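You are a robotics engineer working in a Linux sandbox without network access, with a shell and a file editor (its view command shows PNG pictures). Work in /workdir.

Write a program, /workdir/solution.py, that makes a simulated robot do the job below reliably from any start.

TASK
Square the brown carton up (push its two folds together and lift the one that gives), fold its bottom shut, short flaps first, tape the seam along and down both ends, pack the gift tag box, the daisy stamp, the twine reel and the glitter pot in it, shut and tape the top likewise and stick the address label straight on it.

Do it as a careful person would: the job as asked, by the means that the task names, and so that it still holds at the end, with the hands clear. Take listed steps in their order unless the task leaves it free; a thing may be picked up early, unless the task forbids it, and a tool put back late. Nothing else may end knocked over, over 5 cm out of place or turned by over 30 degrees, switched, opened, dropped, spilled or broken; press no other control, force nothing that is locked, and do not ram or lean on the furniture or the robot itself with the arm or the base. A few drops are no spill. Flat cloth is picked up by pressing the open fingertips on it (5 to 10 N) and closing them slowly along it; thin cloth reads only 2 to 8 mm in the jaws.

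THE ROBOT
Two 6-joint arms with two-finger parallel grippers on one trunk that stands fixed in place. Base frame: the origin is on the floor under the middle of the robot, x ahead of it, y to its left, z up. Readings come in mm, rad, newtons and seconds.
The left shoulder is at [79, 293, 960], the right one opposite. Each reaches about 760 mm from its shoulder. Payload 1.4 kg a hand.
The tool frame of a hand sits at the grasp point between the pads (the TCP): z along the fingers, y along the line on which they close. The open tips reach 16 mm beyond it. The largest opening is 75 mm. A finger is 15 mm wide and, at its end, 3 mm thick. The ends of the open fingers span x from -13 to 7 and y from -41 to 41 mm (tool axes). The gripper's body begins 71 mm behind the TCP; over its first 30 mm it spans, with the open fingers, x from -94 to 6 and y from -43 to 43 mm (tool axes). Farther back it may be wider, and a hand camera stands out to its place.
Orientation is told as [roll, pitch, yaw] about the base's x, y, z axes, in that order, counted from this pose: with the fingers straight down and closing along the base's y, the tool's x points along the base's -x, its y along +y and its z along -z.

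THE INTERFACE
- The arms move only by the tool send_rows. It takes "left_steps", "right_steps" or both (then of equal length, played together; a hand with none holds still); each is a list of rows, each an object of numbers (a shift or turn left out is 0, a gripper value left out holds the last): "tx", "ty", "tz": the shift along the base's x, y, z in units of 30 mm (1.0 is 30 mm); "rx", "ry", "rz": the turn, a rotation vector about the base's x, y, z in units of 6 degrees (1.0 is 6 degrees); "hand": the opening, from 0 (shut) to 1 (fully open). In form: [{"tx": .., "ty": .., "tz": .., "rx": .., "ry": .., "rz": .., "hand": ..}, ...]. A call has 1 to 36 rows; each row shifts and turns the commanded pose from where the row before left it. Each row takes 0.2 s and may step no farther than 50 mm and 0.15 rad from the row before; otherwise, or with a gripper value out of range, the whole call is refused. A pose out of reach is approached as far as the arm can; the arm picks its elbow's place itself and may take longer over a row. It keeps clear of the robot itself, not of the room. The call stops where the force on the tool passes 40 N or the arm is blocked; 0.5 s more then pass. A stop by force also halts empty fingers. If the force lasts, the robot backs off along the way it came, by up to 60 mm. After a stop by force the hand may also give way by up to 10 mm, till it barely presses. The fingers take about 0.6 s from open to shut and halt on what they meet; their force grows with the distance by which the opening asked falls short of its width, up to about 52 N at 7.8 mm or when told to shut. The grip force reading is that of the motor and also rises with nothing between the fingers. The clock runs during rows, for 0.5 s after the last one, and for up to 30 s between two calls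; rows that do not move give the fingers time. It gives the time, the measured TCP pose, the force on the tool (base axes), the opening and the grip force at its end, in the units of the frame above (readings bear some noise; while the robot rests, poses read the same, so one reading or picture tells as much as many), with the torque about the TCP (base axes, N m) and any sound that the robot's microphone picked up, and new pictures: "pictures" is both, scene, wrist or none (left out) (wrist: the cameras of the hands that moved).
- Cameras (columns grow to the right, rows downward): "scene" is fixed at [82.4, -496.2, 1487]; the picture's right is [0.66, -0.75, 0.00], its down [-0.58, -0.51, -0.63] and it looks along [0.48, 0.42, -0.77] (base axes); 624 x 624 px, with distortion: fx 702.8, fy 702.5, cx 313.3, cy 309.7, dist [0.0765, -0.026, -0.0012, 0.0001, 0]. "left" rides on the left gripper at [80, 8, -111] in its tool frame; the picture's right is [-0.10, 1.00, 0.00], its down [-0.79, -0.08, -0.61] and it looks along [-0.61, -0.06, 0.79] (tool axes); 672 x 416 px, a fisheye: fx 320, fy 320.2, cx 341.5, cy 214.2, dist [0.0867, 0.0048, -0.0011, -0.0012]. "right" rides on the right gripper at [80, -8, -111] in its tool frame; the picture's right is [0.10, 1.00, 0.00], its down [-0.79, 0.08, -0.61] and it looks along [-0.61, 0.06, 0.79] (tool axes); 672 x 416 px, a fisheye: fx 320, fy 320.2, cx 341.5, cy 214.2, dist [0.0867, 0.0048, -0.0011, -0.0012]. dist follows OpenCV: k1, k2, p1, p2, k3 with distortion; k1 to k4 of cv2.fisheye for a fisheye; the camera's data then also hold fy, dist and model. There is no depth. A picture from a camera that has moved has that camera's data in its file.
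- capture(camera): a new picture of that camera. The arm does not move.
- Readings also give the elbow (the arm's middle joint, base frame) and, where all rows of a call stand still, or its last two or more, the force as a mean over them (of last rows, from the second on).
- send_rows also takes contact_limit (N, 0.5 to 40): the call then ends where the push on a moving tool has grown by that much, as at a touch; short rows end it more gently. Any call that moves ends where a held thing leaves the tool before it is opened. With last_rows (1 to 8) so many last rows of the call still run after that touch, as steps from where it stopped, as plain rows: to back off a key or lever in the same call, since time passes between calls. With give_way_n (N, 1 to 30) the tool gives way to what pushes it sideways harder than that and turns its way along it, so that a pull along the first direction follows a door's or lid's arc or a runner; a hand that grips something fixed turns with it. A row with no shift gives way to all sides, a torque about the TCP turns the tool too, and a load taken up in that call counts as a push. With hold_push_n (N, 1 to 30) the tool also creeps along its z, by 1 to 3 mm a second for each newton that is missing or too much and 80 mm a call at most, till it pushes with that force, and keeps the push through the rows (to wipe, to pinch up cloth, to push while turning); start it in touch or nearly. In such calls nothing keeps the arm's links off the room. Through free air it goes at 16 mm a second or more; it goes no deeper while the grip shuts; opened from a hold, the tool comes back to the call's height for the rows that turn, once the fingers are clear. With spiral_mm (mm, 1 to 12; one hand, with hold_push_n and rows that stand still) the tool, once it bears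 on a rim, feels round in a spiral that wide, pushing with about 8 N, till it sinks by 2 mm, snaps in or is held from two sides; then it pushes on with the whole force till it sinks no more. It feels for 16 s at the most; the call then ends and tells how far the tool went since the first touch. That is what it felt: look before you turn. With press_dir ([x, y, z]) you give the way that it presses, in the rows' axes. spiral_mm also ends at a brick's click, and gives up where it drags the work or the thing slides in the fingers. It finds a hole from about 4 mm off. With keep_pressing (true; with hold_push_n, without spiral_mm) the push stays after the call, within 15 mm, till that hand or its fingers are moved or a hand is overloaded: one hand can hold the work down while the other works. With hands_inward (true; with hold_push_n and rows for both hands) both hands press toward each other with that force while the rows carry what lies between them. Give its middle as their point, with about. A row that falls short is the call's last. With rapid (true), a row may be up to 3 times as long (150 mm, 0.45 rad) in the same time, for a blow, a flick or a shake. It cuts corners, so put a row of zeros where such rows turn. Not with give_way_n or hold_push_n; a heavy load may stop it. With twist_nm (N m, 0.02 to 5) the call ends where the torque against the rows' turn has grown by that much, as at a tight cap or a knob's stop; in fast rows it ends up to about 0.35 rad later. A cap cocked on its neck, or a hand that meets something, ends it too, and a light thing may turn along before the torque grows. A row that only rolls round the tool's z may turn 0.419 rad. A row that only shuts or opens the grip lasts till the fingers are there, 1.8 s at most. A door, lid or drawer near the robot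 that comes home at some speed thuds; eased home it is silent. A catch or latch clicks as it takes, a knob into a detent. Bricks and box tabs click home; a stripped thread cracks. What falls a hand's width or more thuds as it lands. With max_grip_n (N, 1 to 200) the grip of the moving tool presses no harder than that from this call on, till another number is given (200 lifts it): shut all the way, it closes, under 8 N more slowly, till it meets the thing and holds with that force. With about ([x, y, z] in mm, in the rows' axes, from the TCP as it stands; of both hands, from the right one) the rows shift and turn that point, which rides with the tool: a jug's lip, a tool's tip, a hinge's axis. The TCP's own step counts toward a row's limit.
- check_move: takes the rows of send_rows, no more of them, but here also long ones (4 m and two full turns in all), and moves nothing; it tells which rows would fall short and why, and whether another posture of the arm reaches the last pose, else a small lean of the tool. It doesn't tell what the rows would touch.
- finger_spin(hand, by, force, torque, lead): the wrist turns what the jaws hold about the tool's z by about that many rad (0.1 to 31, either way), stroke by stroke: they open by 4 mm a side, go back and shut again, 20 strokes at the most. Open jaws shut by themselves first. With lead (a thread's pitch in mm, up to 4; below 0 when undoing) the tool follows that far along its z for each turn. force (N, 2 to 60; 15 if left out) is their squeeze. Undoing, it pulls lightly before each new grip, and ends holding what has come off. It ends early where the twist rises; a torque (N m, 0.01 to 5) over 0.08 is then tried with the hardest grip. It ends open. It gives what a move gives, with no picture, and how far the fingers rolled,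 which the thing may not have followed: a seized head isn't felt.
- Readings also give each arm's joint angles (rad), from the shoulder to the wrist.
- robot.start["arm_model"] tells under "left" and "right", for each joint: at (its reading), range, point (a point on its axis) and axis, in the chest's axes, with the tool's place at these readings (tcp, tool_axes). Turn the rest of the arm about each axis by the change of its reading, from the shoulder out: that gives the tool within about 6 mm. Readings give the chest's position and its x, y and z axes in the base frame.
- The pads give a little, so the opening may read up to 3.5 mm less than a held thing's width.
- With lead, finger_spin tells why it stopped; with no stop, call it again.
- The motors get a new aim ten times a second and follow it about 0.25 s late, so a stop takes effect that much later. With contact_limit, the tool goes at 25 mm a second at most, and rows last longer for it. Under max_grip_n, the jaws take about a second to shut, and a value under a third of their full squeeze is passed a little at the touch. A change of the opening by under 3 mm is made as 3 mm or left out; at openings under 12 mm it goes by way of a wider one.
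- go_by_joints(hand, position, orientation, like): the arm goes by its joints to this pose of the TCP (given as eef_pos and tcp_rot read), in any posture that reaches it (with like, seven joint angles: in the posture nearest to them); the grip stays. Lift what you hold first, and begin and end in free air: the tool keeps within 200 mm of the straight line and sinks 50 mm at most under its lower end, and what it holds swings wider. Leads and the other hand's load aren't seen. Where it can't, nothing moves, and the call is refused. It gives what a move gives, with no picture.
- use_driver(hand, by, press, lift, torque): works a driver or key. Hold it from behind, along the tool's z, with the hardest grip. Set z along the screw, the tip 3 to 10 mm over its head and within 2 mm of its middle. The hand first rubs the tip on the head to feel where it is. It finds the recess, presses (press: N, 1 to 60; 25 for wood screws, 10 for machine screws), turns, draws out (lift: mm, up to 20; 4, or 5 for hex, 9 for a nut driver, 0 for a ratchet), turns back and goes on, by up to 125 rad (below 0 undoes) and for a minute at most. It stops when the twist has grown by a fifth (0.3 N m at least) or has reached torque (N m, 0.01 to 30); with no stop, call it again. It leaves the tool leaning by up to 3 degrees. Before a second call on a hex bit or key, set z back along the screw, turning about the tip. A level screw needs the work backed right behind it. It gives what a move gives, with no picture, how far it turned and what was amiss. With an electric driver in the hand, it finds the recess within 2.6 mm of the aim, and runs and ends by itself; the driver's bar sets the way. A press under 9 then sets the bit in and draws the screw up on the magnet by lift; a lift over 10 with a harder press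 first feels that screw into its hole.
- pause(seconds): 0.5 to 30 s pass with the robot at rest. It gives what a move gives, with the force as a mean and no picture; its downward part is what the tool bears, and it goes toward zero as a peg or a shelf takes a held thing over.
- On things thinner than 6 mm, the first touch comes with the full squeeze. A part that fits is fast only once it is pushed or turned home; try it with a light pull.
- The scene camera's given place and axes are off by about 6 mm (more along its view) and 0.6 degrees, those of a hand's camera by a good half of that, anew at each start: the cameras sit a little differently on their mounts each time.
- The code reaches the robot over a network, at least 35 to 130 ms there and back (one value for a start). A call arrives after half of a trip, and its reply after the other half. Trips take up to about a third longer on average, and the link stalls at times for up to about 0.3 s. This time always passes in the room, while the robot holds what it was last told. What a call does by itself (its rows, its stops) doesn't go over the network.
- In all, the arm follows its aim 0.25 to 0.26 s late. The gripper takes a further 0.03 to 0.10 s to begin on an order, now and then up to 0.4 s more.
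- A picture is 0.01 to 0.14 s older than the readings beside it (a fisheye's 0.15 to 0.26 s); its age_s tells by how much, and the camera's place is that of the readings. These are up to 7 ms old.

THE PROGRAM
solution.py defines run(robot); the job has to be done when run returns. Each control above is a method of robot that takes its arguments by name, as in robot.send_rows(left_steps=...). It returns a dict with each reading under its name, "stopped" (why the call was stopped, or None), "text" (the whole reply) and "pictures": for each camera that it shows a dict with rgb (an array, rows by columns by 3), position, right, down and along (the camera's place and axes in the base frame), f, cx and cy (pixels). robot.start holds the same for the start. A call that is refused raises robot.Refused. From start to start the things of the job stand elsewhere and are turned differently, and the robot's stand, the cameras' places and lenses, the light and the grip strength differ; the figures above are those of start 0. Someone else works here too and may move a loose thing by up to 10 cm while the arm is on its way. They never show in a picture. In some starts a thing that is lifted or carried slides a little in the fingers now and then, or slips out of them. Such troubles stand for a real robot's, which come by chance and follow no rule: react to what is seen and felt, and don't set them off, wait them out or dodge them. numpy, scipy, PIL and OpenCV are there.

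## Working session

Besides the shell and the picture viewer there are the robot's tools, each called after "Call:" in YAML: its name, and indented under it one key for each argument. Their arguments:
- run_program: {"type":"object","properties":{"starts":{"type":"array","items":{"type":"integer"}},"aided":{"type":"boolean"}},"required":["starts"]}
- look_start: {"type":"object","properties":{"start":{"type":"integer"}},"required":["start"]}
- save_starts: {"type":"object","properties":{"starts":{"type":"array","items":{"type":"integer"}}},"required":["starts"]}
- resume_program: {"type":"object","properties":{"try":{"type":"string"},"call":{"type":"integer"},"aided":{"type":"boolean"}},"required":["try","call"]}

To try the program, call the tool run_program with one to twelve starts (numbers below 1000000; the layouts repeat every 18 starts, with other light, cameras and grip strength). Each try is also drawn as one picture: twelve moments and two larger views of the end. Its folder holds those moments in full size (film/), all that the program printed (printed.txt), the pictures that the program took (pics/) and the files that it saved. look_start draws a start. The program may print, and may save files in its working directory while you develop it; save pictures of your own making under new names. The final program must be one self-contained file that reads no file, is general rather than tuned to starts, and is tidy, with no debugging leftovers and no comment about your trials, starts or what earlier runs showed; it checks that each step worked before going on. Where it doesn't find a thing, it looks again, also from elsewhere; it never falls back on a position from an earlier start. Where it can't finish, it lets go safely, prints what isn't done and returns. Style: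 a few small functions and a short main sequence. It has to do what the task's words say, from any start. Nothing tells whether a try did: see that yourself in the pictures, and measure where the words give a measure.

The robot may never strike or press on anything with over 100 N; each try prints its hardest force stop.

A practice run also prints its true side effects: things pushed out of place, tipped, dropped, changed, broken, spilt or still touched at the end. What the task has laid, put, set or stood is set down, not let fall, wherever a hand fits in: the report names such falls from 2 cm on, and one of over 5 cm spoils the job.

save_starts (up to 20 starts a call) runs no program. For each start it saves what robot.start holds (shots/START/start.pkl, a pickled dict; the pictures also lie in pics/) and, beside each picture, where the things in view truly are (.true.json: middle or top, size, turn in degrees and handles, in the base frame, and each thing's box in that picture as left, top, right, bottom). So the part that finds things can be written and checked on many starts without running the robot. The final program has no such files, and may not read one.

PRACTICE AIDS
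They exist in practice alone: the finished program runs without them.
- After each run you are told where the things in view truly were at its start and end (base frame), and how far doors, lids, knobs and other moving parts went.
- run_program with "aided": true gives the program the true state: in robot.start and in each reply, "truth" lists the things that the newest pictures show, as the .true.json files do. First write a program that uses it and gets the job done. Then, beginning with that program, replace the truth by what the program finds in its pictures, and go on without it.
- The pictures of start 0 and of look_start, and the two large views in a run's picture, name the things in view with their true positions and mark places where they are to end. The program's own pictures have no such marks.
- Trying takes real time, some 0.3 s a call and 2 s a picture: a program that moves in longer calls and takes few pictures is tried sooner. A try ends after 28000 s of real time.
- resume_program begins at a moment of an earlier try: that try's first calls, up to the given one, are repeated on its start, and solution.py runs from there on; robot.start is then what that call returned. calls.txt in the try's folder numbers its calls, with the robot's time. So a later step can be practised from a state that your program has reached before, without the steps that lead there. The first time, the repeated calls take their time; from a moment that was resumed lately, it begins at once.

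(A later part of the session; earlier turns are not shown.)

```bash
cd /workdir; cat src/g_gun.py src/h_pack.py src/i_label.py
```

```text
# ---------------------------------------------------------------- the tape gun

ROLLER, ROLL = vec(142, -48, 0), vec(37, 12, 0)
GUN = vec(*[[x, -16, 0, 19] for x in range(-140, -20, 25)], *[[37 + 28 * np.cos(a), 12 + 28 * np.sin(a), 0, 32] for a in np.arange(7) * 0.9],
          [100, 0, 0, 27], [120, -30, 14, 14], [120, -30, -14, 14], [142, -48, 14, 13], [142, -48, -14, 13])


def gun_grip(at, lean, side):
    """The hand's pose on the handle, in the gun's frame: leaning toward the roll, the camera on the roll's side or not."""
    return pose((at, -16, -6), facing(turn(Y, -lean) @ -Z, side * X))


WORK_GRIP = gun_grip(-42, 0, 1)


def gun_on_seam(y, z, degrees):
    """The gun's pose in the carton's frame, with its roller at y, z and its nose pointing at an angle from the seam."""
    nose = turn(X, degrees) @ Y
    R = np.column_stack([nose, np.cross(nose, X), -X])
    return pose(vec(0, y, z) - R @ ROLLER, R)


def hold_gun(arm, grip):
    """Tells the arm that it holds the gun by this grip."""
    arm.load, arm.grip, arm.taken_at = "gun", grip, arm.goal
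    arm.held = np.column_stack([apply(inv(grip), GUN[:, :3]), GUN[:, 3]])
    arm.weight, arm.weight_at, arm.point = 4.0, apply(inv(grip), (25, 0, 0)), apply(inv(grip), ROLLER)


def gun_room(rig, guns):
    """How far the gun in these poses stays from other things, and its weight from the table's edge."""
    bodies = (guns[..., None, :, :] @ pose(GUN[:, :3]))[..., :3, 3]
    gaps = distances(bodies, rig.fixtures(*rig.carton.blocks(), but=("table", "gun"))) - GUN[:, 3]
    return np.minimum(gaps.min(-1), apply(inv(rig.mat), bodies)[..., 5:, 0].min(-1) - TABLE_EDGE - 5)


def gun_berths(rig):
    """Places for the lying gun from which the hand can take it for work, and what each costs."""
    grid = itertools.product(range(-230, 101, 15), range(-420, -139, 20), range(-135, 136, 15))
    places = rig.mat @ np.array([flat_pose(*numbers, 29) for numbers in grid]) @ pose(-WORK_GRIP[:3, 3] * (1, 1, 0))
    places = places[gun_room(rig, places) > 12]
    marks = rate(rig.right, pose(vec(0, 60)[:, None] * Z) @ (places @ WORK_GRIP)[:, None], rig.fixtures(but=["gun"]), 0.7)
    inward = (inv(rig.mat) @ places[:, None] @ pose(GUN[:, :3]))[..., 1, 3].max(1) + MAT[1] + 30
    costs = np.array([gap(rig.places["gun"], place) @ (0.04, 0.04) for place in places]) + np.maximum(inward, 0) / 10 - np.minimum(marks, 4)
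    order = np.argsort(costs + 999 * (marks < 1))[:min(120, (marks >= 1).sum())]
    rig.expect(len(order), "there is no place from which the tape gun can be taken")
    return places[order], costs[order]


def take_gun(rig, way_to):
    """Takes the gun by its handle, on a way that depends on its place. Returns that way."""
    arm = rig.right
    way = reach_for(rig, arm, "gun", way_to, 0.7)
    rig.move({arm: way[1]}, speed=15, within=1.5)
    rig.grip({arm: 0}, rows=6)
    note("gun width", arm.width)
    rig.expect(19 < arm.width < 26, "the fingers missed the tape gun's handle")
    hold_gun(arm, inv(rig.places.pop("gun")) @ way[1])
    return way


def swing_gun(rig, places, costs):
    """Takes the lying gun with the camera behind it, and slides it to the best of these places."""
    arm = rig.right
    grips = np.array([gun_grip(at, lean, -1) for at in (-70, -95, -120) for lean in range(0, 61, 15)])

    def way_to(start):
        guns = np.array([slide(start, place, (0, 0, 0, 0.33, 0.67, 1, 1, 1)) for place in places])
        paths = pose(vec(60, 0, 8, 8, 8, 8, 0, 50)[:, None] * Z) @ guns[:, None] @ grips[:, None]
        tight = 5 * np.maximum(8 - gun_room(rig, guns[:, 3:6]).min(1), 0)
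        return rig.choose(arm, paths.reshape(-1, 8, 4, 4), rig.carton.blocks(), 0.7, ((costs + tight)[:, None] - grips[:, 0, 3] / 10).ravel(), ["gun"])

    way = take_gun(rig, way_to)
    rig.go({arm: way[2:-1]}, speed=10)
    rig.move({arm: way[-2]}, speed=6, within=8)
    set_free(rig, arm, 0.7)


def lift_gun(rig):
    take_gun(rig, lambda place: rig.choose(rig.right, pose(vec([60, 0])[..., None] * Z) @ place @ WORK_GRIP, [], 0.7, but=["gun"]))
    rig.move({rig.right: pose(30 * Z) @ rig.right.goal}, speed=10)


def back_wall(rig):
    """Sets the left hand's open fingertips against the left end."""
    arm, carton = rig.left, rig.carton
    leans, yaws, sides = vec(*itertools.product(range(35, 96, 5), (0, -8, 8), (1, -1))).T
    axes = carton.T[:3, :3] @ turn(X, -leans) @ turn(Y, yaws) @ turn(Z, 90 - 90 * sides) @ facing(-Z, Y)
    paths = touch(apply(carton.T, [(0, HALF[1] + out, TOP - 22) for out in (25, 1)]), carton.T[:3, 1], axes[:, None])[0]
    plan = rig.choose(arm, paths, carton.blocks() + arm_blocks(rig.right), 1, np.abs(leans - 80) / 4 + np.abs(yaws) / 2)
    rig.grip({arm: 1})
    approach(rig, {arm: plan}, 3)
    rig.move({arm: plan[1]}, speed=10, within=2)


def hold_seam(rig):
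    """Closes both long flaps with the left hand's fingers, drawing them together toward the seam."""
    arm, carton = rig.left, rig.carton
    lean, y = vec(*itertools.product(range(10, 61, 5), (50, 75))).T
    axes = carton.T[:3, :3] @ turn(X, -lean) @ facing(-Z, Y)
    paths = touch(apply(carton.T, y[:, None, None] * Y + (TOP + vec(72, 35, 15, 0))[:, None] * Z), Z, axes[:, None])[0]
    shut = carton.moved()
    shut.folds.update({(kind, side, 1): 90 for kind, side in PANELS})
    plan = rig.choose(arm, paths, shut.blocks() + arm_blocks(rig.right), 1, weakness(arm, paths[:, -1], 14) + y / 25)
    rig.travel(arm, plan[0], within=2)
    for T, press, opening in zip([*plan[1:], plan[-1]], (2, 5, 7, 11), (1, 0.7, 0.4, 0.3)):
        arm.opening = opening
        rig.work({arm: [(T, -press * Z)]}, most=3)
    carton.folds = shut.folds


def steady(rig, stops, press):
    """Presses the left hand's fingertips on the taped top, clear of the gun's further way."""
    guns = rig.carton.T @ np.array([gun_on_seam(*stop[:3]) for stop in stops[::2]])
    things = [part for T in guns for part in blocks_of("gun", T) + arm_blocks(rig.right, T @ WORK_GRIP, 0.3)]
    press_top(rig, rig.left, vec(*[(x, y, x / 9) for x in (0, 20, 40, 60) for y in (-60, -30, 0, 30, 60)]), press, things)


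def roll(rig, stops, backing=0.0, press=0.0, speed=6):
    """Takes the roller through stops (y, z, the nose's angle, push along y, push along z). The left hand may back the carton and press on it."""
    (left, right), carton = rig.arms, rig.carton
    pushes = vec(*[(0, *stop[3:]) for stop in stops]) @ carton.T[:3, :3].T
    paths = {right: list(zip(rig.choose(right, carton.T @ np.array([[gun_on_seam(*stop[:3]) for stop in stops]]) @ WORK_GRIP, [], 0.3), pushes))}
    if backing:
        paths[left] = [(left.goal, -backing * push * (1, 1, 0) - press * Z) for push in pushes]
    rig.work(paths, speed, within=4, most=3)
    gunlog(rig)


def tape(rig):
    """Runs the gun up the right end, along the seam and down the left end, and cuts the tape there."""
    (left, right), carton = rig.arms, rig.carton
    end, top, low = HALF[1] + 12, TOP + 11, TOP - 48
    rig.travel(right, carton.T @ gun_on_seam(-end - 45, low, 268) @ WORK_GRIP, speed=25)
    back_wall(rig)
    rig.move({right: carton.T @ gun_on_seam(-end - 10, low, 268) @ WORK_GRIP}, speed=10, within=2)
    roll(rig, [(-end, low, 268, 0, 0), (-end, low, 268, 7, 0), (-end, TOP - 16, 264, 7, 0), (-end, TOP - 14, 264, 0, 0)], 1)
    snap(rig, "wall")
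    rig.move({left: pose(25 * carton.T[:3, 1]) @ left.goal}, speed=15)
    glance(rig)
    hold_seam(rig)
    roll(rig, [(-end - 2, TOP + 5, 260, 0, 0), (-end + 8, top + 3, 258, 0, 0), (-98, top, 256, 0, -3), (-95, top, 256, 0, -11)])
    snap(rig, "corner")
    lift_off(rig, left)
    roll(rig, [(y, top, 243 - y / 8, 0.5, -11) for y in (-55, -10, 35, 80)], speed=10)
    snap(rig, "along")
    glance(rig)
    stops = [(80, top, 233, 0, -11), (96, top, 230, 0.5, -9), (104, top, 229, 0.5, -2), (end + 3, top - 3, 228, 0.5, 0), (end + 4, TOP - 14, 226, 0, -0.5),
             (end, TOP - 16, 225, -6, 0), (end, low, 224, -6, -0.5), (end, low, 240, -5, 0), (end, low, 255, -3, 0), (end + 30, low + 10, 255, 0, 0)]
    steady(rig, stops, 25)
    roll(rig, stops[1:5])
    roll(rig, stops[5:7], 0.5, 25)
    snap(rig, "down")
    rig.sounds = ""
    roll(rig, stops[7:9], 0.5, 25)
    note("sounds", rig.sounds)
    roll(rig, stops[9:], 0.5, 25)
    snap(rig, "cut")
    lift_off(rig, left)


# ---------------------------------------------------------------- the goods

# Name: width, height, whether it is round, and its place on the carton's floor.
GOODS = {"gift tag box": (45, 28, False, (41, 26)), "daisy stamp": (36, 25, False, (-17, 34)),
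         "twine reel": (44, 34, True, (-16, -35)), "glitter pot": (40, 34, True, (40, -37))}
PAD, FLOOR = vec(-3, 0, 7), -45.5


def item_grip(name, lean):
    """The hand's pose on a thing, in the thing's frame, leaning so that the camera rises."""
    R = turn(Y, lean) @ DOWN
    return pose((GOODS[name][1] - 8) * Z - R @ PAD, R)


def wide_open(name):
    return (GOODS[name][0] + 24) / 75


def plan_stowing(rig, arm, name):
    """How to lean the hand on a thing, and its way down into the carton, which is hardly longer than the hand."""
    carton, (width, _, _, (x, y)) = rig.carton, GOODS[name]
    options = vec(*itertools.product(range(5, 31, 5), (90, -90), (-10, -5, 0, 5, 10), range(-12, 21, 4), (3, 7)))
    lean, side, yaw, tilt, drop = options.T[..., None]
    shares, heights = vec(0, 0.4, 1, 1, 1), vec(160, 110, 70, 35, 0) + drop + width / 2 * np.abs(np.sin(np.radians(tilt)))
    places = pose(vec(0, y, FLOOR) + x * shares[:, None] * X + heights[..., None] * Z, turn(Y, -tilt * shares - 8 * (1 - shares)) @ turn(Z, side + yaw))
    paths = carton.T @ places @ item_grip(name, lean)
    inside = [part for other, T in rig.packed.items() for part in blocks_of(other, carton.T @ T)]
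    marks = rate(arm, paths, rig.fixtures(*carton.blocks(), *inside), (width + 4) / 75, touching=False)
    k = np.argmax(np.where(marks > 0, marks - drop[:, 0] / 12, marks - 9))
    note("stow", name, options[k])
    return lean[k, 0], rig.adopt(arm, 0, marks[k] + 1, paths[k])


def grips_on(name, place, lean):
    """All ways down to a grip on a thing that stands in this place."""
    grips = place @ pose(R=turn(Z, np.arange(0, 360, 15 if GOODS[name][2] else 180))) @ item_grip(name, np.reshape(lean, (-1, 1)))
    return pose(vec(50, 0)[:, None] * Z) @ grips.reshape(-1, 1, 4, 4)


def plan_pick(rig, arm, name, place, lean):
    return best(arm, grips_on(name, place, lean), rig.fixtures(*rig.carton.blocks(), but=[name]), wide_open(name))


def pick(rig, arm, name, lean):
    way = reach_for(rig, arm, name, lambda place: rig.adopt(arm, *plan_pick(rig, arm, name, place, lean)), wide_open(name))
    rig.move({arm: way[1]}, speed=12, within=1.5)
    rig.grip({arm: 0}, rows=7, max_grip_n=20)
    note("width", name, arm.width)
    rig.expect(abs(arm.width + 1 - GOODS[name][0]) < 4, f"the fingers missed the {name}")
    arm.load, arm.grip, arm.taken_at, arm.held = name, inv(rig.places.pop(name)) @ way[1], way[1], vec([*PAD[:2], 14, 30])
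    rig.move({arm: way[0]}, speed=12)


def carry(rig, arm, way):
    """Takes the thing in a hand to the start of a way, and down it."""
    rig.travel(arm, way[0], speed=30, within=2)
    for T in way[1:]:
        rig.move({arm: T}, speed=10, within=2)
    rig.expect(abs(arm.width + 1 - GOODS[arm.load][0]) < 4, f"the {arm.load} has slipped")


def pass_on(rig, arm, name, lean):
    """The other hand sets a thing down on the mat where this one can take it with this lean."""
    giver, leans = rig.other(arm), vec(-30, -15, 0, 15)
    room = rig.fixtures(*rig.carton.blocks(), but=[name])
    spots = np.array([rig.mat @ flat_pose(x, y, yaw, 0) for x in range(-165, 61, 25) for y in range(-10, 191, 25) for yaw in range(0, 360, 30)])
    spots = spots[distances(spots[:, :3, 3] + 15 * Z, rig.fixtures(*rig.carton.blocks(), but=[name, "table"])) > 55]
    takes = rate(arm, np.array([grips_on(name, spot, lean)[0] for spot in spots]), room, wide_open(name))
    takes = takes.reshape(-1, 2, 6).max(1).repeat(2, 0).ravel()
    lays = pose(vec(50, 2)[:, None] * Z) @ (spots @ item_grip(name, leans[:, None]))[:, :, None]
    firsts = vec(*[plan_pick(rig, giver, name, rig.places[name], each)[1] for each in leans])
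    marks = np.minimum(np.minimum(rate(giver, lays.reshape(-1, 2, 4, 4), room, wide_open(name)).reshape(len(leans), -1), takes), firsts[:, None])
    i, j = np.unravel_index(marks.argmax(), marks.shape)
    way = rig.adopt(giver, 0, marks[i, j], lays[i, j])
    rig.rest(arm)
    pick(rig, giver, name, leans[i])
    carry(rig, giver, way)
    set_free(rig, giver, wide_open(name))


def pack(rig, arm, name):
    lean, way = plan_stowing(rig, arm, name)
    if plan_pick(rig, arm, name, rig.places[name], lean)[1] < 0.5:
        pass_on(rig, arm, name, lean)
    rig.rest(rig.other(arm))
    pick(rig, arm, name, lean)
    carry(rig, arm, way)
    snap(rig, "down")
    arm.unload()
    rig.grip({arm: (GOODS[name][0] + 7) / 75}, max_grip_n=200)
    rig.packed[name] = pose((*GOODS[name][3], FLOOR), turn(Z, 90))
    rig.go({arm: way[-2::-1]}, speed=12)


# ---------------------------------------------------------------- the label

LABEL, PINCHED = vec(57, 38), 13
LABEL_PLACE = pose((31, 0, TOP), turn(Z, -90))


def label_ways(frames, tips, dips):
    """Paths of the fingertips through points of a label's frames, jaws above and below it, and what each costs."""
    options = vec(*itertools.product(dips, (0, -15, 15), (1, -1)))
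    axes = np.array([turn(Y, dip) @ turn(Z, yaw) @ facing(X, side * Y) for dip, yaw, side in options])
    return frames @ tip_at(tips, axes[:, None]), options[:, 0] / 6 + np.abs(options[:, 1]) / 8


def plan_label(rig):
    """The left hand's way to peel the label off its feeder, and its way to lay it on the far half of the top, far end first."""
    arm, end = rig.left, (PINCHED - LABEL[0]) * X
    things = rig.fixtures(*rig.carton.blocks(), but=["label"])
    arc = LABEL[0] * X + turn(Y, vec(50, 50, 35, 20, 10, 3, 3)) @ (end - (LABEL[0] - 2) * X) + vec([0, 0, 20], *[[0, 0, 0]] * 5, [-45, 0, 12])
    takes = label_ways(rig.places["feeder"], end + vec([-35, 0, 0], [0, 0, 0], [-5, 0, 35], [-15, 0, 90]), range(10, 56, 5))
    lays = label_ways(rig.carton.T @ LABEL_PLACE, arc, range(25, 66, 5))
    pairs = [[best(arm, paths[k::6], things, opening, costs[k::6]) for (paths, costs), opening in ((takes, 0.35), (lays, 0.1))] for k in range(6)]
    return [rig.adopt(arm, *plan) for plan in max(pairs, key=lambda pair: pair[0][0] + pair[1][0])]


def lay_label(rig):
    left = rig.left
    rig.grip({left: 0.35})
    for _ in range(3):
        place = rig.places["label"] = rig.places["feeder"]
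        take, lay = plan_label(rig)
        rig.travel(left, take[0], within=1.5)
        if not find(rig, "feeder") or within(place, rig.places["feeder"], 5, 4):
            break
    snap(rig, "label", left)
    rig.move({left: take[1]}, speed=8, within=1.5)
    rig.grip({left: 0}, rows=6)
    note("label width", left.width)
    del rig.places["label"]
    rig.go({left: take[2:]}, speed=6)
    left.held = vec([0, 0, 50, 40], [0, 0, 90, 45])
    rig.travel(left, lay[0], speed=25, within=2)
    left.unload()
    snap(rig, "over")
    rig.go({left: lay[1:-1]}, speed=6)
    press_top(rig, rig.right, vec([LABEL_PLACE[0, 3], -10, 0]), 8, arm_blocks(left))
    rig.grip({left: 0.12})
    rig.move({left: lay[-1]}, speed=5)
    for arm in rig.arms:
        lift_off(rig, arm)


def smooth_down(rig, place):
    """Presses the fingertips on the label all over, place by place."""
    spots = vec(*[(x * (1 if y else -1), y, 0) for y in (-26, 0, 26) for x in np.linspace(48, -48, 7)])
    axes = ORIENTATIONS[touch(Z, Z, ORIENTATIONS)[1] > 0.3]
    paths = touch(apply(place, spots), Z, axes[:, None])[0]
    arm, plan = rig.either({arm: best(arm, paths, rig.around(arm), 0, 8 * axes[:, 2, 2]) for arm in rig.arms})
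    rig.grip({arm: 0})
    rig.travel(arm, pose(12 * Z) @ plan[0], within=2)
    rig.go({arm: [goal for T in plan for goal in (pose(9 * Z) @ T, pose(9 * Z) @ T, T, *[(T, -9 * Z)] * 3, T, pose(9 * Z) @ T)]}, speed=20)
    lift_off(rig, arm)
```

```bash
cd /workdir; cat src/e_find.py src/e_cal.py; cat dev/common.py dev/d1.py dev/dry.py dev/sheet.py
```

```text
# ---------------------------------------------------------------- finding things by their colours and shapes

def box(x0, x1, y0, y1):
    return vec([x0, y0], [x1, y0], [x1, y1], [x0, y1])


def disc(radius, at=(0, 0)):
    return at + radius * turn(Z, np.arange(0, 360, 10))[:, :2, 0]


def coloured(view, hues=(0, 360), saturations=(0, 1), values=(0, 1), gaps=1):
    """The pixels of a colour, with gaps of so many pixels closed."""
    h, s, v = hsv(view.rgb)
    mask = ((h - hues[0]) % 360 <= hues[1] - hues[0]) & (s >= saturations[0]) & (s <= saturations[1]) & (v >= values[0]) & (v <= values[1])
    return cv2.morphologyEx(np.uint8(mask), cv2.MORPH_CLOSE, cv2.getStructuringElement(cv2.MORPH_ELLIPSE, (int(gaps) | 1,) * 2)) > 0


def layers_of(name, view, scale):
    """A thing as layers from the bottom up, each (the pixels of its colour, bottom, top, outline). Scale is in pixels a mm."""
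    if name == "gun":
        blue, orange = coloured(view, (195, 290), (0.1, 1), (0.12, 1)), coloured(view, (12, 45), (0.55, 1), (0.25, 1))
        return [(blue, 14, 14, box(-153, -20, -28, -4)), (orange, -24, 24, disc(54, (37, 12))), (blue, 27, 27, disc(37, (37, 12)))]
    if name == "feeder":
        return [(coloured(view, saturations=(0, 0.5), values=(0, 0.4)), -70, -5, box(-30, 82, -55, 55)), *layers_of("label", view, scale)]
    if name == "label":
        return [(coloured(view, saturations=(0, 0.2), values=(0.55, 1), gaps=12 * scale), 0, 0, box(-57, 57, -38, 38))]
    if name == "tray":
        return [(tan(view) + green(view) == 0, 6, 6, box(-90, 90, -90, 90))]
    if name == "gift tag box":
        return [(coloured(view, (165, 200), (0.22, 1), (0.12, 1), 16 * scale), 0, 28, box(-35, 35, -22.5, 22.5))]
    if name == "daisy stamp":
        return [(coloured(view, (15, 55), (0.2, 0.7), (0.36, 1)), 4, 25, box(-25, 25, -18, 18)), (coloured(view, (-60, 90), values=(0, 0.38)), 25, 25, disc(12))]
    if name == "twine reel":
        return [(coloured(view, (-25, 14), (0.45, 1), (0.1, 1)), 2, 32, disc(20)), (coloured(view, saturations=(0, 0.2), values=(0.4, 1), gaps=10 * scale), 33, 34, disc(22))]
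    return [(coloured(view, (30, 60), (0.62, 1), (0.2, 1)), 0, 23, disc(19)), (coloured(view, (0, 360), (0, 0.25), (0, 0.4), 7 * scale), 23, 34, disc(20))]


def match(view, name, guess, reach, angles, step, rim=8):
    """The pose near a guess in which a thing fits a picture best, and how well: 1 is perfect."""
    eye = apply(inv(guess), view.T[:3, 3])
    layers = layers_of(name, view, view.focal[0] / np.linalg.norm(eye))[::-1]
    level = layers[0][2]
    slices = [[eye[:2] + (outline @ turn(Z, angle)[:2, :2].T - eye[:2]) * ((eye[2] - level) / (eye[2] - np.linspace(bottom, top, 12)))[:, None, None]
               for _, bottom, top, outline in layers] for angle in angles]
    size = int((max(np.abs(part).max() for parts in slices for part in parts) + rim) / step) + 1
    span = step * np.arange(-size - int(reach / step), size + int(reach / step) + 1)
    charts = [view.rectify((2 * mask.astype(np.float32) - 1) * view.clear, guess @ pose(level * Z), span, span) for mask, *_ in layers]
    ring, scores = cv2.getStructuringElement(cv2.MORPH_ELLIPSE, (2 * int(rim / step) + 1,) * 2), []
    for parts in slices:
        drawn, stamps = np.zeros((2 * size + 1,) * 2, np.uint8), []
        for part in parts:
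            above = drawn.copy()
            for polygon in part:
                cv2.fillPoly(drawn, [np.int32(16 * (polygon / step + size))], 1, shift=4)
            shape = np.float32(drawn - above)
            inner, outer = shape - 0.7 * cv2.erode(shape, ring), cv2.dilate(shape, ring) - shape
            stamps.append((inner / (inner.sum() + 1) - outer / (outer.sum() + 1)) * np.sqrt(inner.sum()))
        scores.append(sum(cv2.matchTemplate(chart, stamp, cv2.TM_CCORR) for chart, stamp in zip(charts, stamps)) / np.abs(stamps).sum())
    scores = np.array(scores)
    top = np.unravel_index(scores.argmax(), scores.shape)
    nearby = tuple(slice(max(i - 3, 0), i + 4) for i in top)
    k, row, column = np.array(ndimage.center_of_mass(np.maximum(scores[nearby] - scores[top] + 0.02, 0))) + [part.start for part in nearby]
    return guess @ flat_pose(span[size] + step * column, span[size] + step * row, np.interp(k, range(len(angles)), angles), 0), scores[top]


def spot(view, name, guess, reach=150):
    """Searches a picture for a thing, first widely and then finely."""
    widest = {"twine reel": 0, "glitter pot": 0, "gift tag box": 90, "daisy stamp": 90}.get(name, 40)
    place, _ = match(view, name, guess, reach, np.arange(-widest, widest + 1, 5), 2)
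    return match(view, "label" if name == "feeder" else name, place, 8, np.arange(-6, 7) if widest else [0], 0.8)


def find_leaflet(view, mat):
    """The frame of the leaning leaflet, at its lower edge."""
    xs, ys = np.arange(90, 300, 2.0), np.arange(-120, 160, 5.0)
    white = view.rectify(coloured(view, saturations=(0, 0.22), values=(0.4, 1)).astype(np.float32), mat, xs, ys)
    edge = xs[np.argmax(cv2.blur(white, (5, 1)) > 0.7, axis=1)] - 3
    slope, place = stats.siegelslopes(edge, ys)
    return mat @ flat_pose(place, 0, -np.degrees(np.arctan(slope)), 0) @ pose(-10 * X, turn(Y, 42))


def find(rig, name, arm=None, reach=150):
    """Looks for a thing near where it was thought to be, with the scene camera or a hand's. Tells whether it was seen."""
    if rig.robot is None:
        return True
    view = rig.look(arm)
    place, score = spot(view, name, rig.places[name], reach)
    noted(rig, name, view, place, score)
    if score > 0.4:
        rig.places[name] = place
    return score > 0.4


def reach_for(rig, arm, name, way_to, opening):
    """Brings the open hand over a thing, looks from there and follows it if it has been moved. Returns the way down to it."""
    rig.grip({arm: opening})
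    for _ in range(4):
        place = rig.places[name]
        way = way_to(place)
        rig.travel(arm, way[0], within=2)
        rig.expect(find(rig, name, arm, 110) or find(rig, name), f"the {name} is not to be seen")
        if within(place, rig.places[name], 10, 8):
            return rig.places[name] @ inv(place) @ way
    raise Trouble(f"the {name} does not stay in one place")


def set_free(rig, arm, opening):
    """Opens the hand on a thing that it has set down, notes its place and draws back."""
    name, place = arm.load, arm.goal @ inv(arm.grip)
    arm.unload()
    rig.go({arm: [arm.goal]})
    rig.grip({arm: opening}, max_grip_n=200)
    rig.move({arm: pose(50 * Z) @ arm.goal}, speed=15, within=6)
    rig.places[name] = flat_pose(*place[:2, 3], heading(place), TABLE + (29 if name == "gun" else 2))


def put_back(rig, arm):
    """Sets the thing in a hand down where it was taken."""
    rig.travel(arm, pose(30 * Z) @ arm.taken_at, speed=25)
    rig.move({arm: arm.taken_at}, speed=6)
    set_free(rig, arm, min(arm.width / 75 + 0.35, 1))


def survey_poses(rig, arm, mount):
    """Hand poses of varied posture from which the camera sees the bare part of the mat."""
    poses = []
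    for tilt, swing, roll, height in ((5, 0, 0, 270), (10, 25, 55, 250), (25, -10, 85, 300), (0, -25, 30, 230),
                                      (30, 0, -10, 330), (5, -25, -55, 250), (20, 15, -85, 290), (0, 25, -30, 230)):
        options = []
        for more in range(0, 50, 5):
            for spot in ((60, 0), (60, 100), (60, -100), (0, 0), (0, 130), (0, -130), (-80, 130), (-80, -130)):
                target = apply(rig.mat, (*spot, 0))
                R = turn(Z, arm.bearing(target)) @ turn(Y, -tilt - more) @ turn(X, swing) @ turn(Z, roll) @ DOWN
                look = R @ mount[:3, :3] @ unit(vec(0, -0.3, 1))
                T = pose(target + look * height / max(-look[2], 0.5) * -1 - R @ mount[:3, 3], R)
                if arm.margin(T) > 0.12 and T[2, 3] > TABLE + 110 and apply(inv(rig.mat), T[:3, 3])[0] < 60 and T[0, 3] > 220:
                    options.append((more + np.hypot(spot[0] - 60, spot[1]) / 8, T))
        if options:
            poses.append(min(options, key=lambda option: option[0])[1])
    return poses


def fit_arm(arm, shots, mat, chart):
    """Fits the arm's errors to its pictures of the mat. Returns how many of them agree with the fit."""
    shots = [(view, reading) for view, reading in shots if lock_hand_view(view, mat, chart)]

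    def misses(x):
        offs = [inv(view.T) @ arm.camera(view, reading, x * SPREAD) for view, reading in shots]
        return np.reshape([np.r_[T[:3, 3] / 0.6, rotvec(T[:3, :3]) / 0.002] for T in offs], (-1, 6))

    x = np.zeros(len(SPREAD))
    for loss in ("soft_l1", "linear"):
        x = least_squares(lambda x: np.r_[misses(x).ravel(), x], x, loss=loss, max_nfev=25).x
        note(np.linalg.norm(misses(x), axis=1))
        shots = [shot for shot, miss in zip(shots, misses(x)) if np.linalg.norm(miss) < 7]
    arm.errors = x * SPREAD
    return len(shots)


def calibrate(rig):
    """Measures the scene camera and both arms against the mat."""
    rig.park(*rig.arms)
    rig.gains = 1
    scene = rig.look()
    rig.gains = balance([scene])
    scene.tint(rig.gains)
    rig.mat = find_mat(scene)
    rig.expect(rig.mat is not None, "the cutting mat was not found")
    rig.scene_camera = scene.T
    chart = mat_map(scene, rig.mat)
    for arm in rig.arms:
        arm.gains = 1
        mount = inv(arm.reading) @ rig.look(arm).told
        shots = []
        for T in survey_poses(rig, arm, mount):
            rig.move({arm: T}, speed=45)
            shots.append((rig.look(arm), arm.reading))
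        arm.gains = balance([view for view, _ in shots])
        for view, _ in shots:
            view.tint(arm.gains)
        agree = fit_arm(arm, shots, rig.mat, chart)
        note(arm.side, len(shots), agree, np.degrees(arm.errors[:6]), arm.errors[6:9], arm.errors[12:15])
        rig.expect(agree >= 4, f"the {arm.side} arm could not be measured against the mat")
        rig.park(arm)
import sys,glob,pickle,json,os
sys.path.insert(0,'/workdir')
def load(*parts):
    import types
    m=sys.modules['job']=types.ModuleType('job');g=m.__dict__
    for f in sorted(glob.glob('/workdir/src/*.py')):
        if not parts or os.path.basename(f)[0] in parts:
            exec(compile(open(f).read(),f,'exec'),g)
    return g
import numpy as np,cv2
def start(s): return pickle.load(open(f'/workdir/shots/{s}/start.pkl','rb'))
def truth(s):
    seen={}
    for c in ['scene','left','right']:
        for t in json.load(open(f'/workdir/shots/{s}/pics/000_{c}.true.json'))['things']: seen[t['name']]=t
    return seen
def pic(path):
    d=json.load(open(path[:-4]+'.json')); d['rgb']=cv2.imread(path)[...,::-1].copy(); return d
def save(name,im,f=1):
    if im.ndim==2: im=np.dstack([im]*3)
    if f!=1: im=cv2.resize(im,None,fx=f,fy=f,interpolation=cv2.INTER_CUBIC if f>1 else cv2.INTER_AREA)
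    cv2.imwrite('/workdir/v/'+name+'.png',np.clip(im,0,255).astype(np.uint8)[...,::-1])
def grid(ims,cols):
    h=max(i.shape[0] for i in ims);w=max(i.shape[1] for i in ims)
    ims=[np.pad(i if i.ndim==3 else np.dstack([i]*3),((0,h-i.shape[0]),(0,w-i.shape[1]),(0,0))) for i in ims]
    while len(ims)%cols: ims.append(ims[0]*0)
    return np.vstack([np.hstack(ims[i:i+cols]) for i in range(0,len(ims),cols)])
np.set_printoptions(precision=2,suppress=True,linewidth=160)
def lastrun(): return sorted(glob.glob('/workdir/runs/*'),key=os.path.getmtime)[-1]
def snapview(View,run,k):
    d=lastrun() if run=='last' else '/workdir/runs/'+run
    s=pickle.load(open(sorted(glob.glob(d+'/s_*.pkl'))[k],'rb')); v=View.__new__(View); v.__dict__.update(s['view']); v.info=s; return v
def rundir(r):
    r,s=(str(r).split(':')+['*'])[:2]
    return sorted(glob.glob('/workdir/runs/%s_start%s'%('*' if r=='last' else '%03d'%int(r),s)),key=os.path.getmtime)[-1]
def loadview(g,f):
    s=pickle.load(open(f,'rb'));v=g['View'].__new__(g['View']);vars(v).update(s['view']);v.info=s
    v.rgb=cv2.imdecode(v.rgb,1)[...,::-1].copy();v.clear=np.float32(cv2.imdecode(v.clear,0)/255);return v
from dry import *
def job(rig,s):
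    first,last=int(os.environ.get('FROM',2)),int(os.environ.get('TO',99))
    if first>2: vars(rig).update(pickle.load(open(f'/tmp/dry_{s}_{first}.pkl','rb')))
    for k,(words,fn) in enumerate(STEPS):
        if first<=k<=last:
            pickle.dump(vars(rig),open(f'/tmp/dry_{s}_{k}.pkl','wb'))
            LOG.append(f'|{k}{fn.__name__}');t=time.time()
            if VERB[0]: print('  ',words)
            fn(rig)
            LOG.append(fmt(inv(rig.mat)@rig.places['gun'] if 'gun' in fn.__name__ else rig.carton.T)*(k in(4,6,7,9,10,11,12))+('t%.0f'%(time.time()-t))*(time.time()-t>20))
    pickle.dump(vars(rig),open(f'/tmp/dry_{s}_{last+1}.pkl','wb'))
main(job)
"""Kinematic rehearsal of the job's steps in all layouts."""
from common import *
import time,traceback
g=load();globals().update({k:v for k,v in g.items() if k[:2]!='__'})
LAY=pickle.load(open('/workdir/dev/layouts.pkl','rb'))
def true_layout(s):
    d=dict(LAY[s]);t=truth(s)
    mat=d['mat']
    off=vec(-10,-2,0)
    def P(n,z,dy=90):
        return flat_pose(*(vec(*t[n]['centre'])+off)[:2],heading(mat)+wrap(t[n]['yaw']+dy-heading(mat),180),z)
    if 'address label' in t: d['label']=P('address label',815)
    else: d['label']=mat@pose((80,310,75))
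    if 'picking tray' in t: d['tray']=P('picking tray',740)
    else: d['tray']=mat@pose((-100,320,0))
    return d
LOG=[];VERB=[False]
class Dry(Rehearsal):
    def adopt(s,arm,merit,mark,path):
        if s.top: LOG.append('%s%.0f'%(arm.side[0],mark)+'!'*int(mark<0))
        if VERB[0]: print('     ','' if s.top else '   (trial)',sys._getframe(1).f_code.co_name,sys._getframe(2).f_code.co_name,arm.side,'%.1f %.1f'%(merit,mark))
        return path if s.top else Rehearsal.adopt(s,arm,merit,mark,path)
    def expect(s,fact,words):
        if not fact and 'no place' in words: raise Trouble(words)
    def travel(s,arm,goal,things=(),**k):
        try: Rehearsal.travel(s,arm,goal,things)
        except Trouble:
            if VERB[0]: print('      NOWAY',arm.side,sys._getframe(1).f_code.co_name,sys._getframe(2).f_code.co_name)
            if not s.top: raise
            LOG.append('NOWAY'+arm.side[0]+'!');arm.goal=goal
def trial(rig,least):
    t=Dry(rig,least);t.top=False;return t
def note(*a):
    if a[0]=='rehearsed': LOG.append('<%s:%s>'%(a[2][0] if a[2] else '',a[3]))
    if a[0]=='strength' and VERB[0]: print(a)
g['note']=note;g['Rehearsal']=trial
for n in ('snap','brief','gunlog','located','noted'): g[n]=lambda *a,**k:None
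def setup(s):
    d=true_layout(s)
    rig=Dry.__new__(Dry);rig.robot=None;rig.top=True;rig.worst=99;rig.least=-2.5
    rig.left,rig.right=rig.arms=Arm('left'),Arm('right');rig.mat=mat=d['mat'];rig.packed={};rig.sounds=''
    for a in rig.arms: a.goal=a.aim=a.reading=pose((270,-a.sign*300,1010),turn(Y,-15)@DOWN);a.q=a.wanted=a.joints(a.goal)[0];a.width=40;a.force=np.zeros(3)
    rig.places={"table":mat,"room":mat,"trunk":np.eye(4),"leaflet":d['leaflet']@pose(-10*X,turn(Y,42)),"gun":d['gun'],"feeder":d['label'],"label":d['label'],"tray":d['tray']}
    rig.places.update({n:d['tray']@pose((x,y,4),turn(Z,90)) for n,(x,y) in zip(GOODS,((42,38),(-42,-42),(-42,42),(42,-47)))})
    rig.gun_home=d['gun'];rig.carton=lying(flat_pose(*d['flat'][:2,3],heading(d['flat'])),-88)
    rig.rest(*rig.arms)
    return rig
Arm.accept=lambda s:None
def fmt(T): return '(%.0f,%.0f,%.0f)'%(T[0,3],T[1,3],heading(T))
def main(job):
    ss=[int(x) for x in sys.argv[1].split(',')] if len(sys.argv)>1 and sys.argv[1]!='all' else range(18)
    VERB[0]=len(sys.argv)>2 and sys.argv[2]=='v'
    def one(s):
        LOG.clear();rig=setup(s);t=time.time()
        try: job(rig,s)
        except Trouble as e: LOG.append('TROUBLE '+str(e))
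        print(s,' '.join(LOG),'cpu%.0f'%(time.time()-t),flush=True)
    ss=list(ss)
    if len(ss)>1 and os.fork()==0:
        for s in ss[1::2]: one(s)
        os._exit(0)
    for s in (ss[::2] if len(ss)>1 else ss): one(s)
    if len(ss)>1: os.wait()
from common import *
# sheet.py RUN pattern [crop] [size] [cols]
d=rundir(sys.argv[1]);pats=sys.argv[2].split(',')
fs=[]
for f in sorted(glob.glob(d+'/v_*.pkl')):
    n=int(os.path.basename(f)[2:6])
    for p in pats:
        if (('-' in p and int(p.split('-')[0])<=n<=int(p.split('-')[1])) if '-' in p else (n==int(p) if p.isdigit() else p in os.path.basename(f))): fs.append(f);break
crop=[int(x) for x in sys.argv[3].split(',')] if len(sys.argv)>3 else [60,60,560,560]
size=int(sys.argv[4]) if len(sys.argv)>4 else 380
cols=int(sys.argv[5]) if len(sys.argv)>5 else 4
g=load();ims=[]
for f in fs[:24]:
    v=loadview(g,f);im=v.rgb.copy()
    if os.environ.get('DRAW') and (v.info.get('seen') or v.info['carton']):
        c=v.info.get('seen') or v.info['carton'];b=c.blocks();o,p,_,_=g['outline'](v,b)
        for px in v.project(g['on_blocks'](b,o,p)): cv2.circle(im,tuple(map(int,px)),1,(0,255,255),-1)
    if im.shape[0]==624: im=im[crop[1]:crop[3],crop[0]:crop[2]]
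    im=cv2.resize(im,(size,int(size*im.shape[0]/im.shape[1])),interpolation=cv2.INTER_AREA if size<im.shape[1] else cv2.INTER_CUBIC)
    cv2.putText(im,os.path.basename(f)[2:-4],(3,14),0,.5,(255,255,0),1);ims.append(im)
save('a',grid(ims,min(cols,len(ims))));print(d,len(fs))
```

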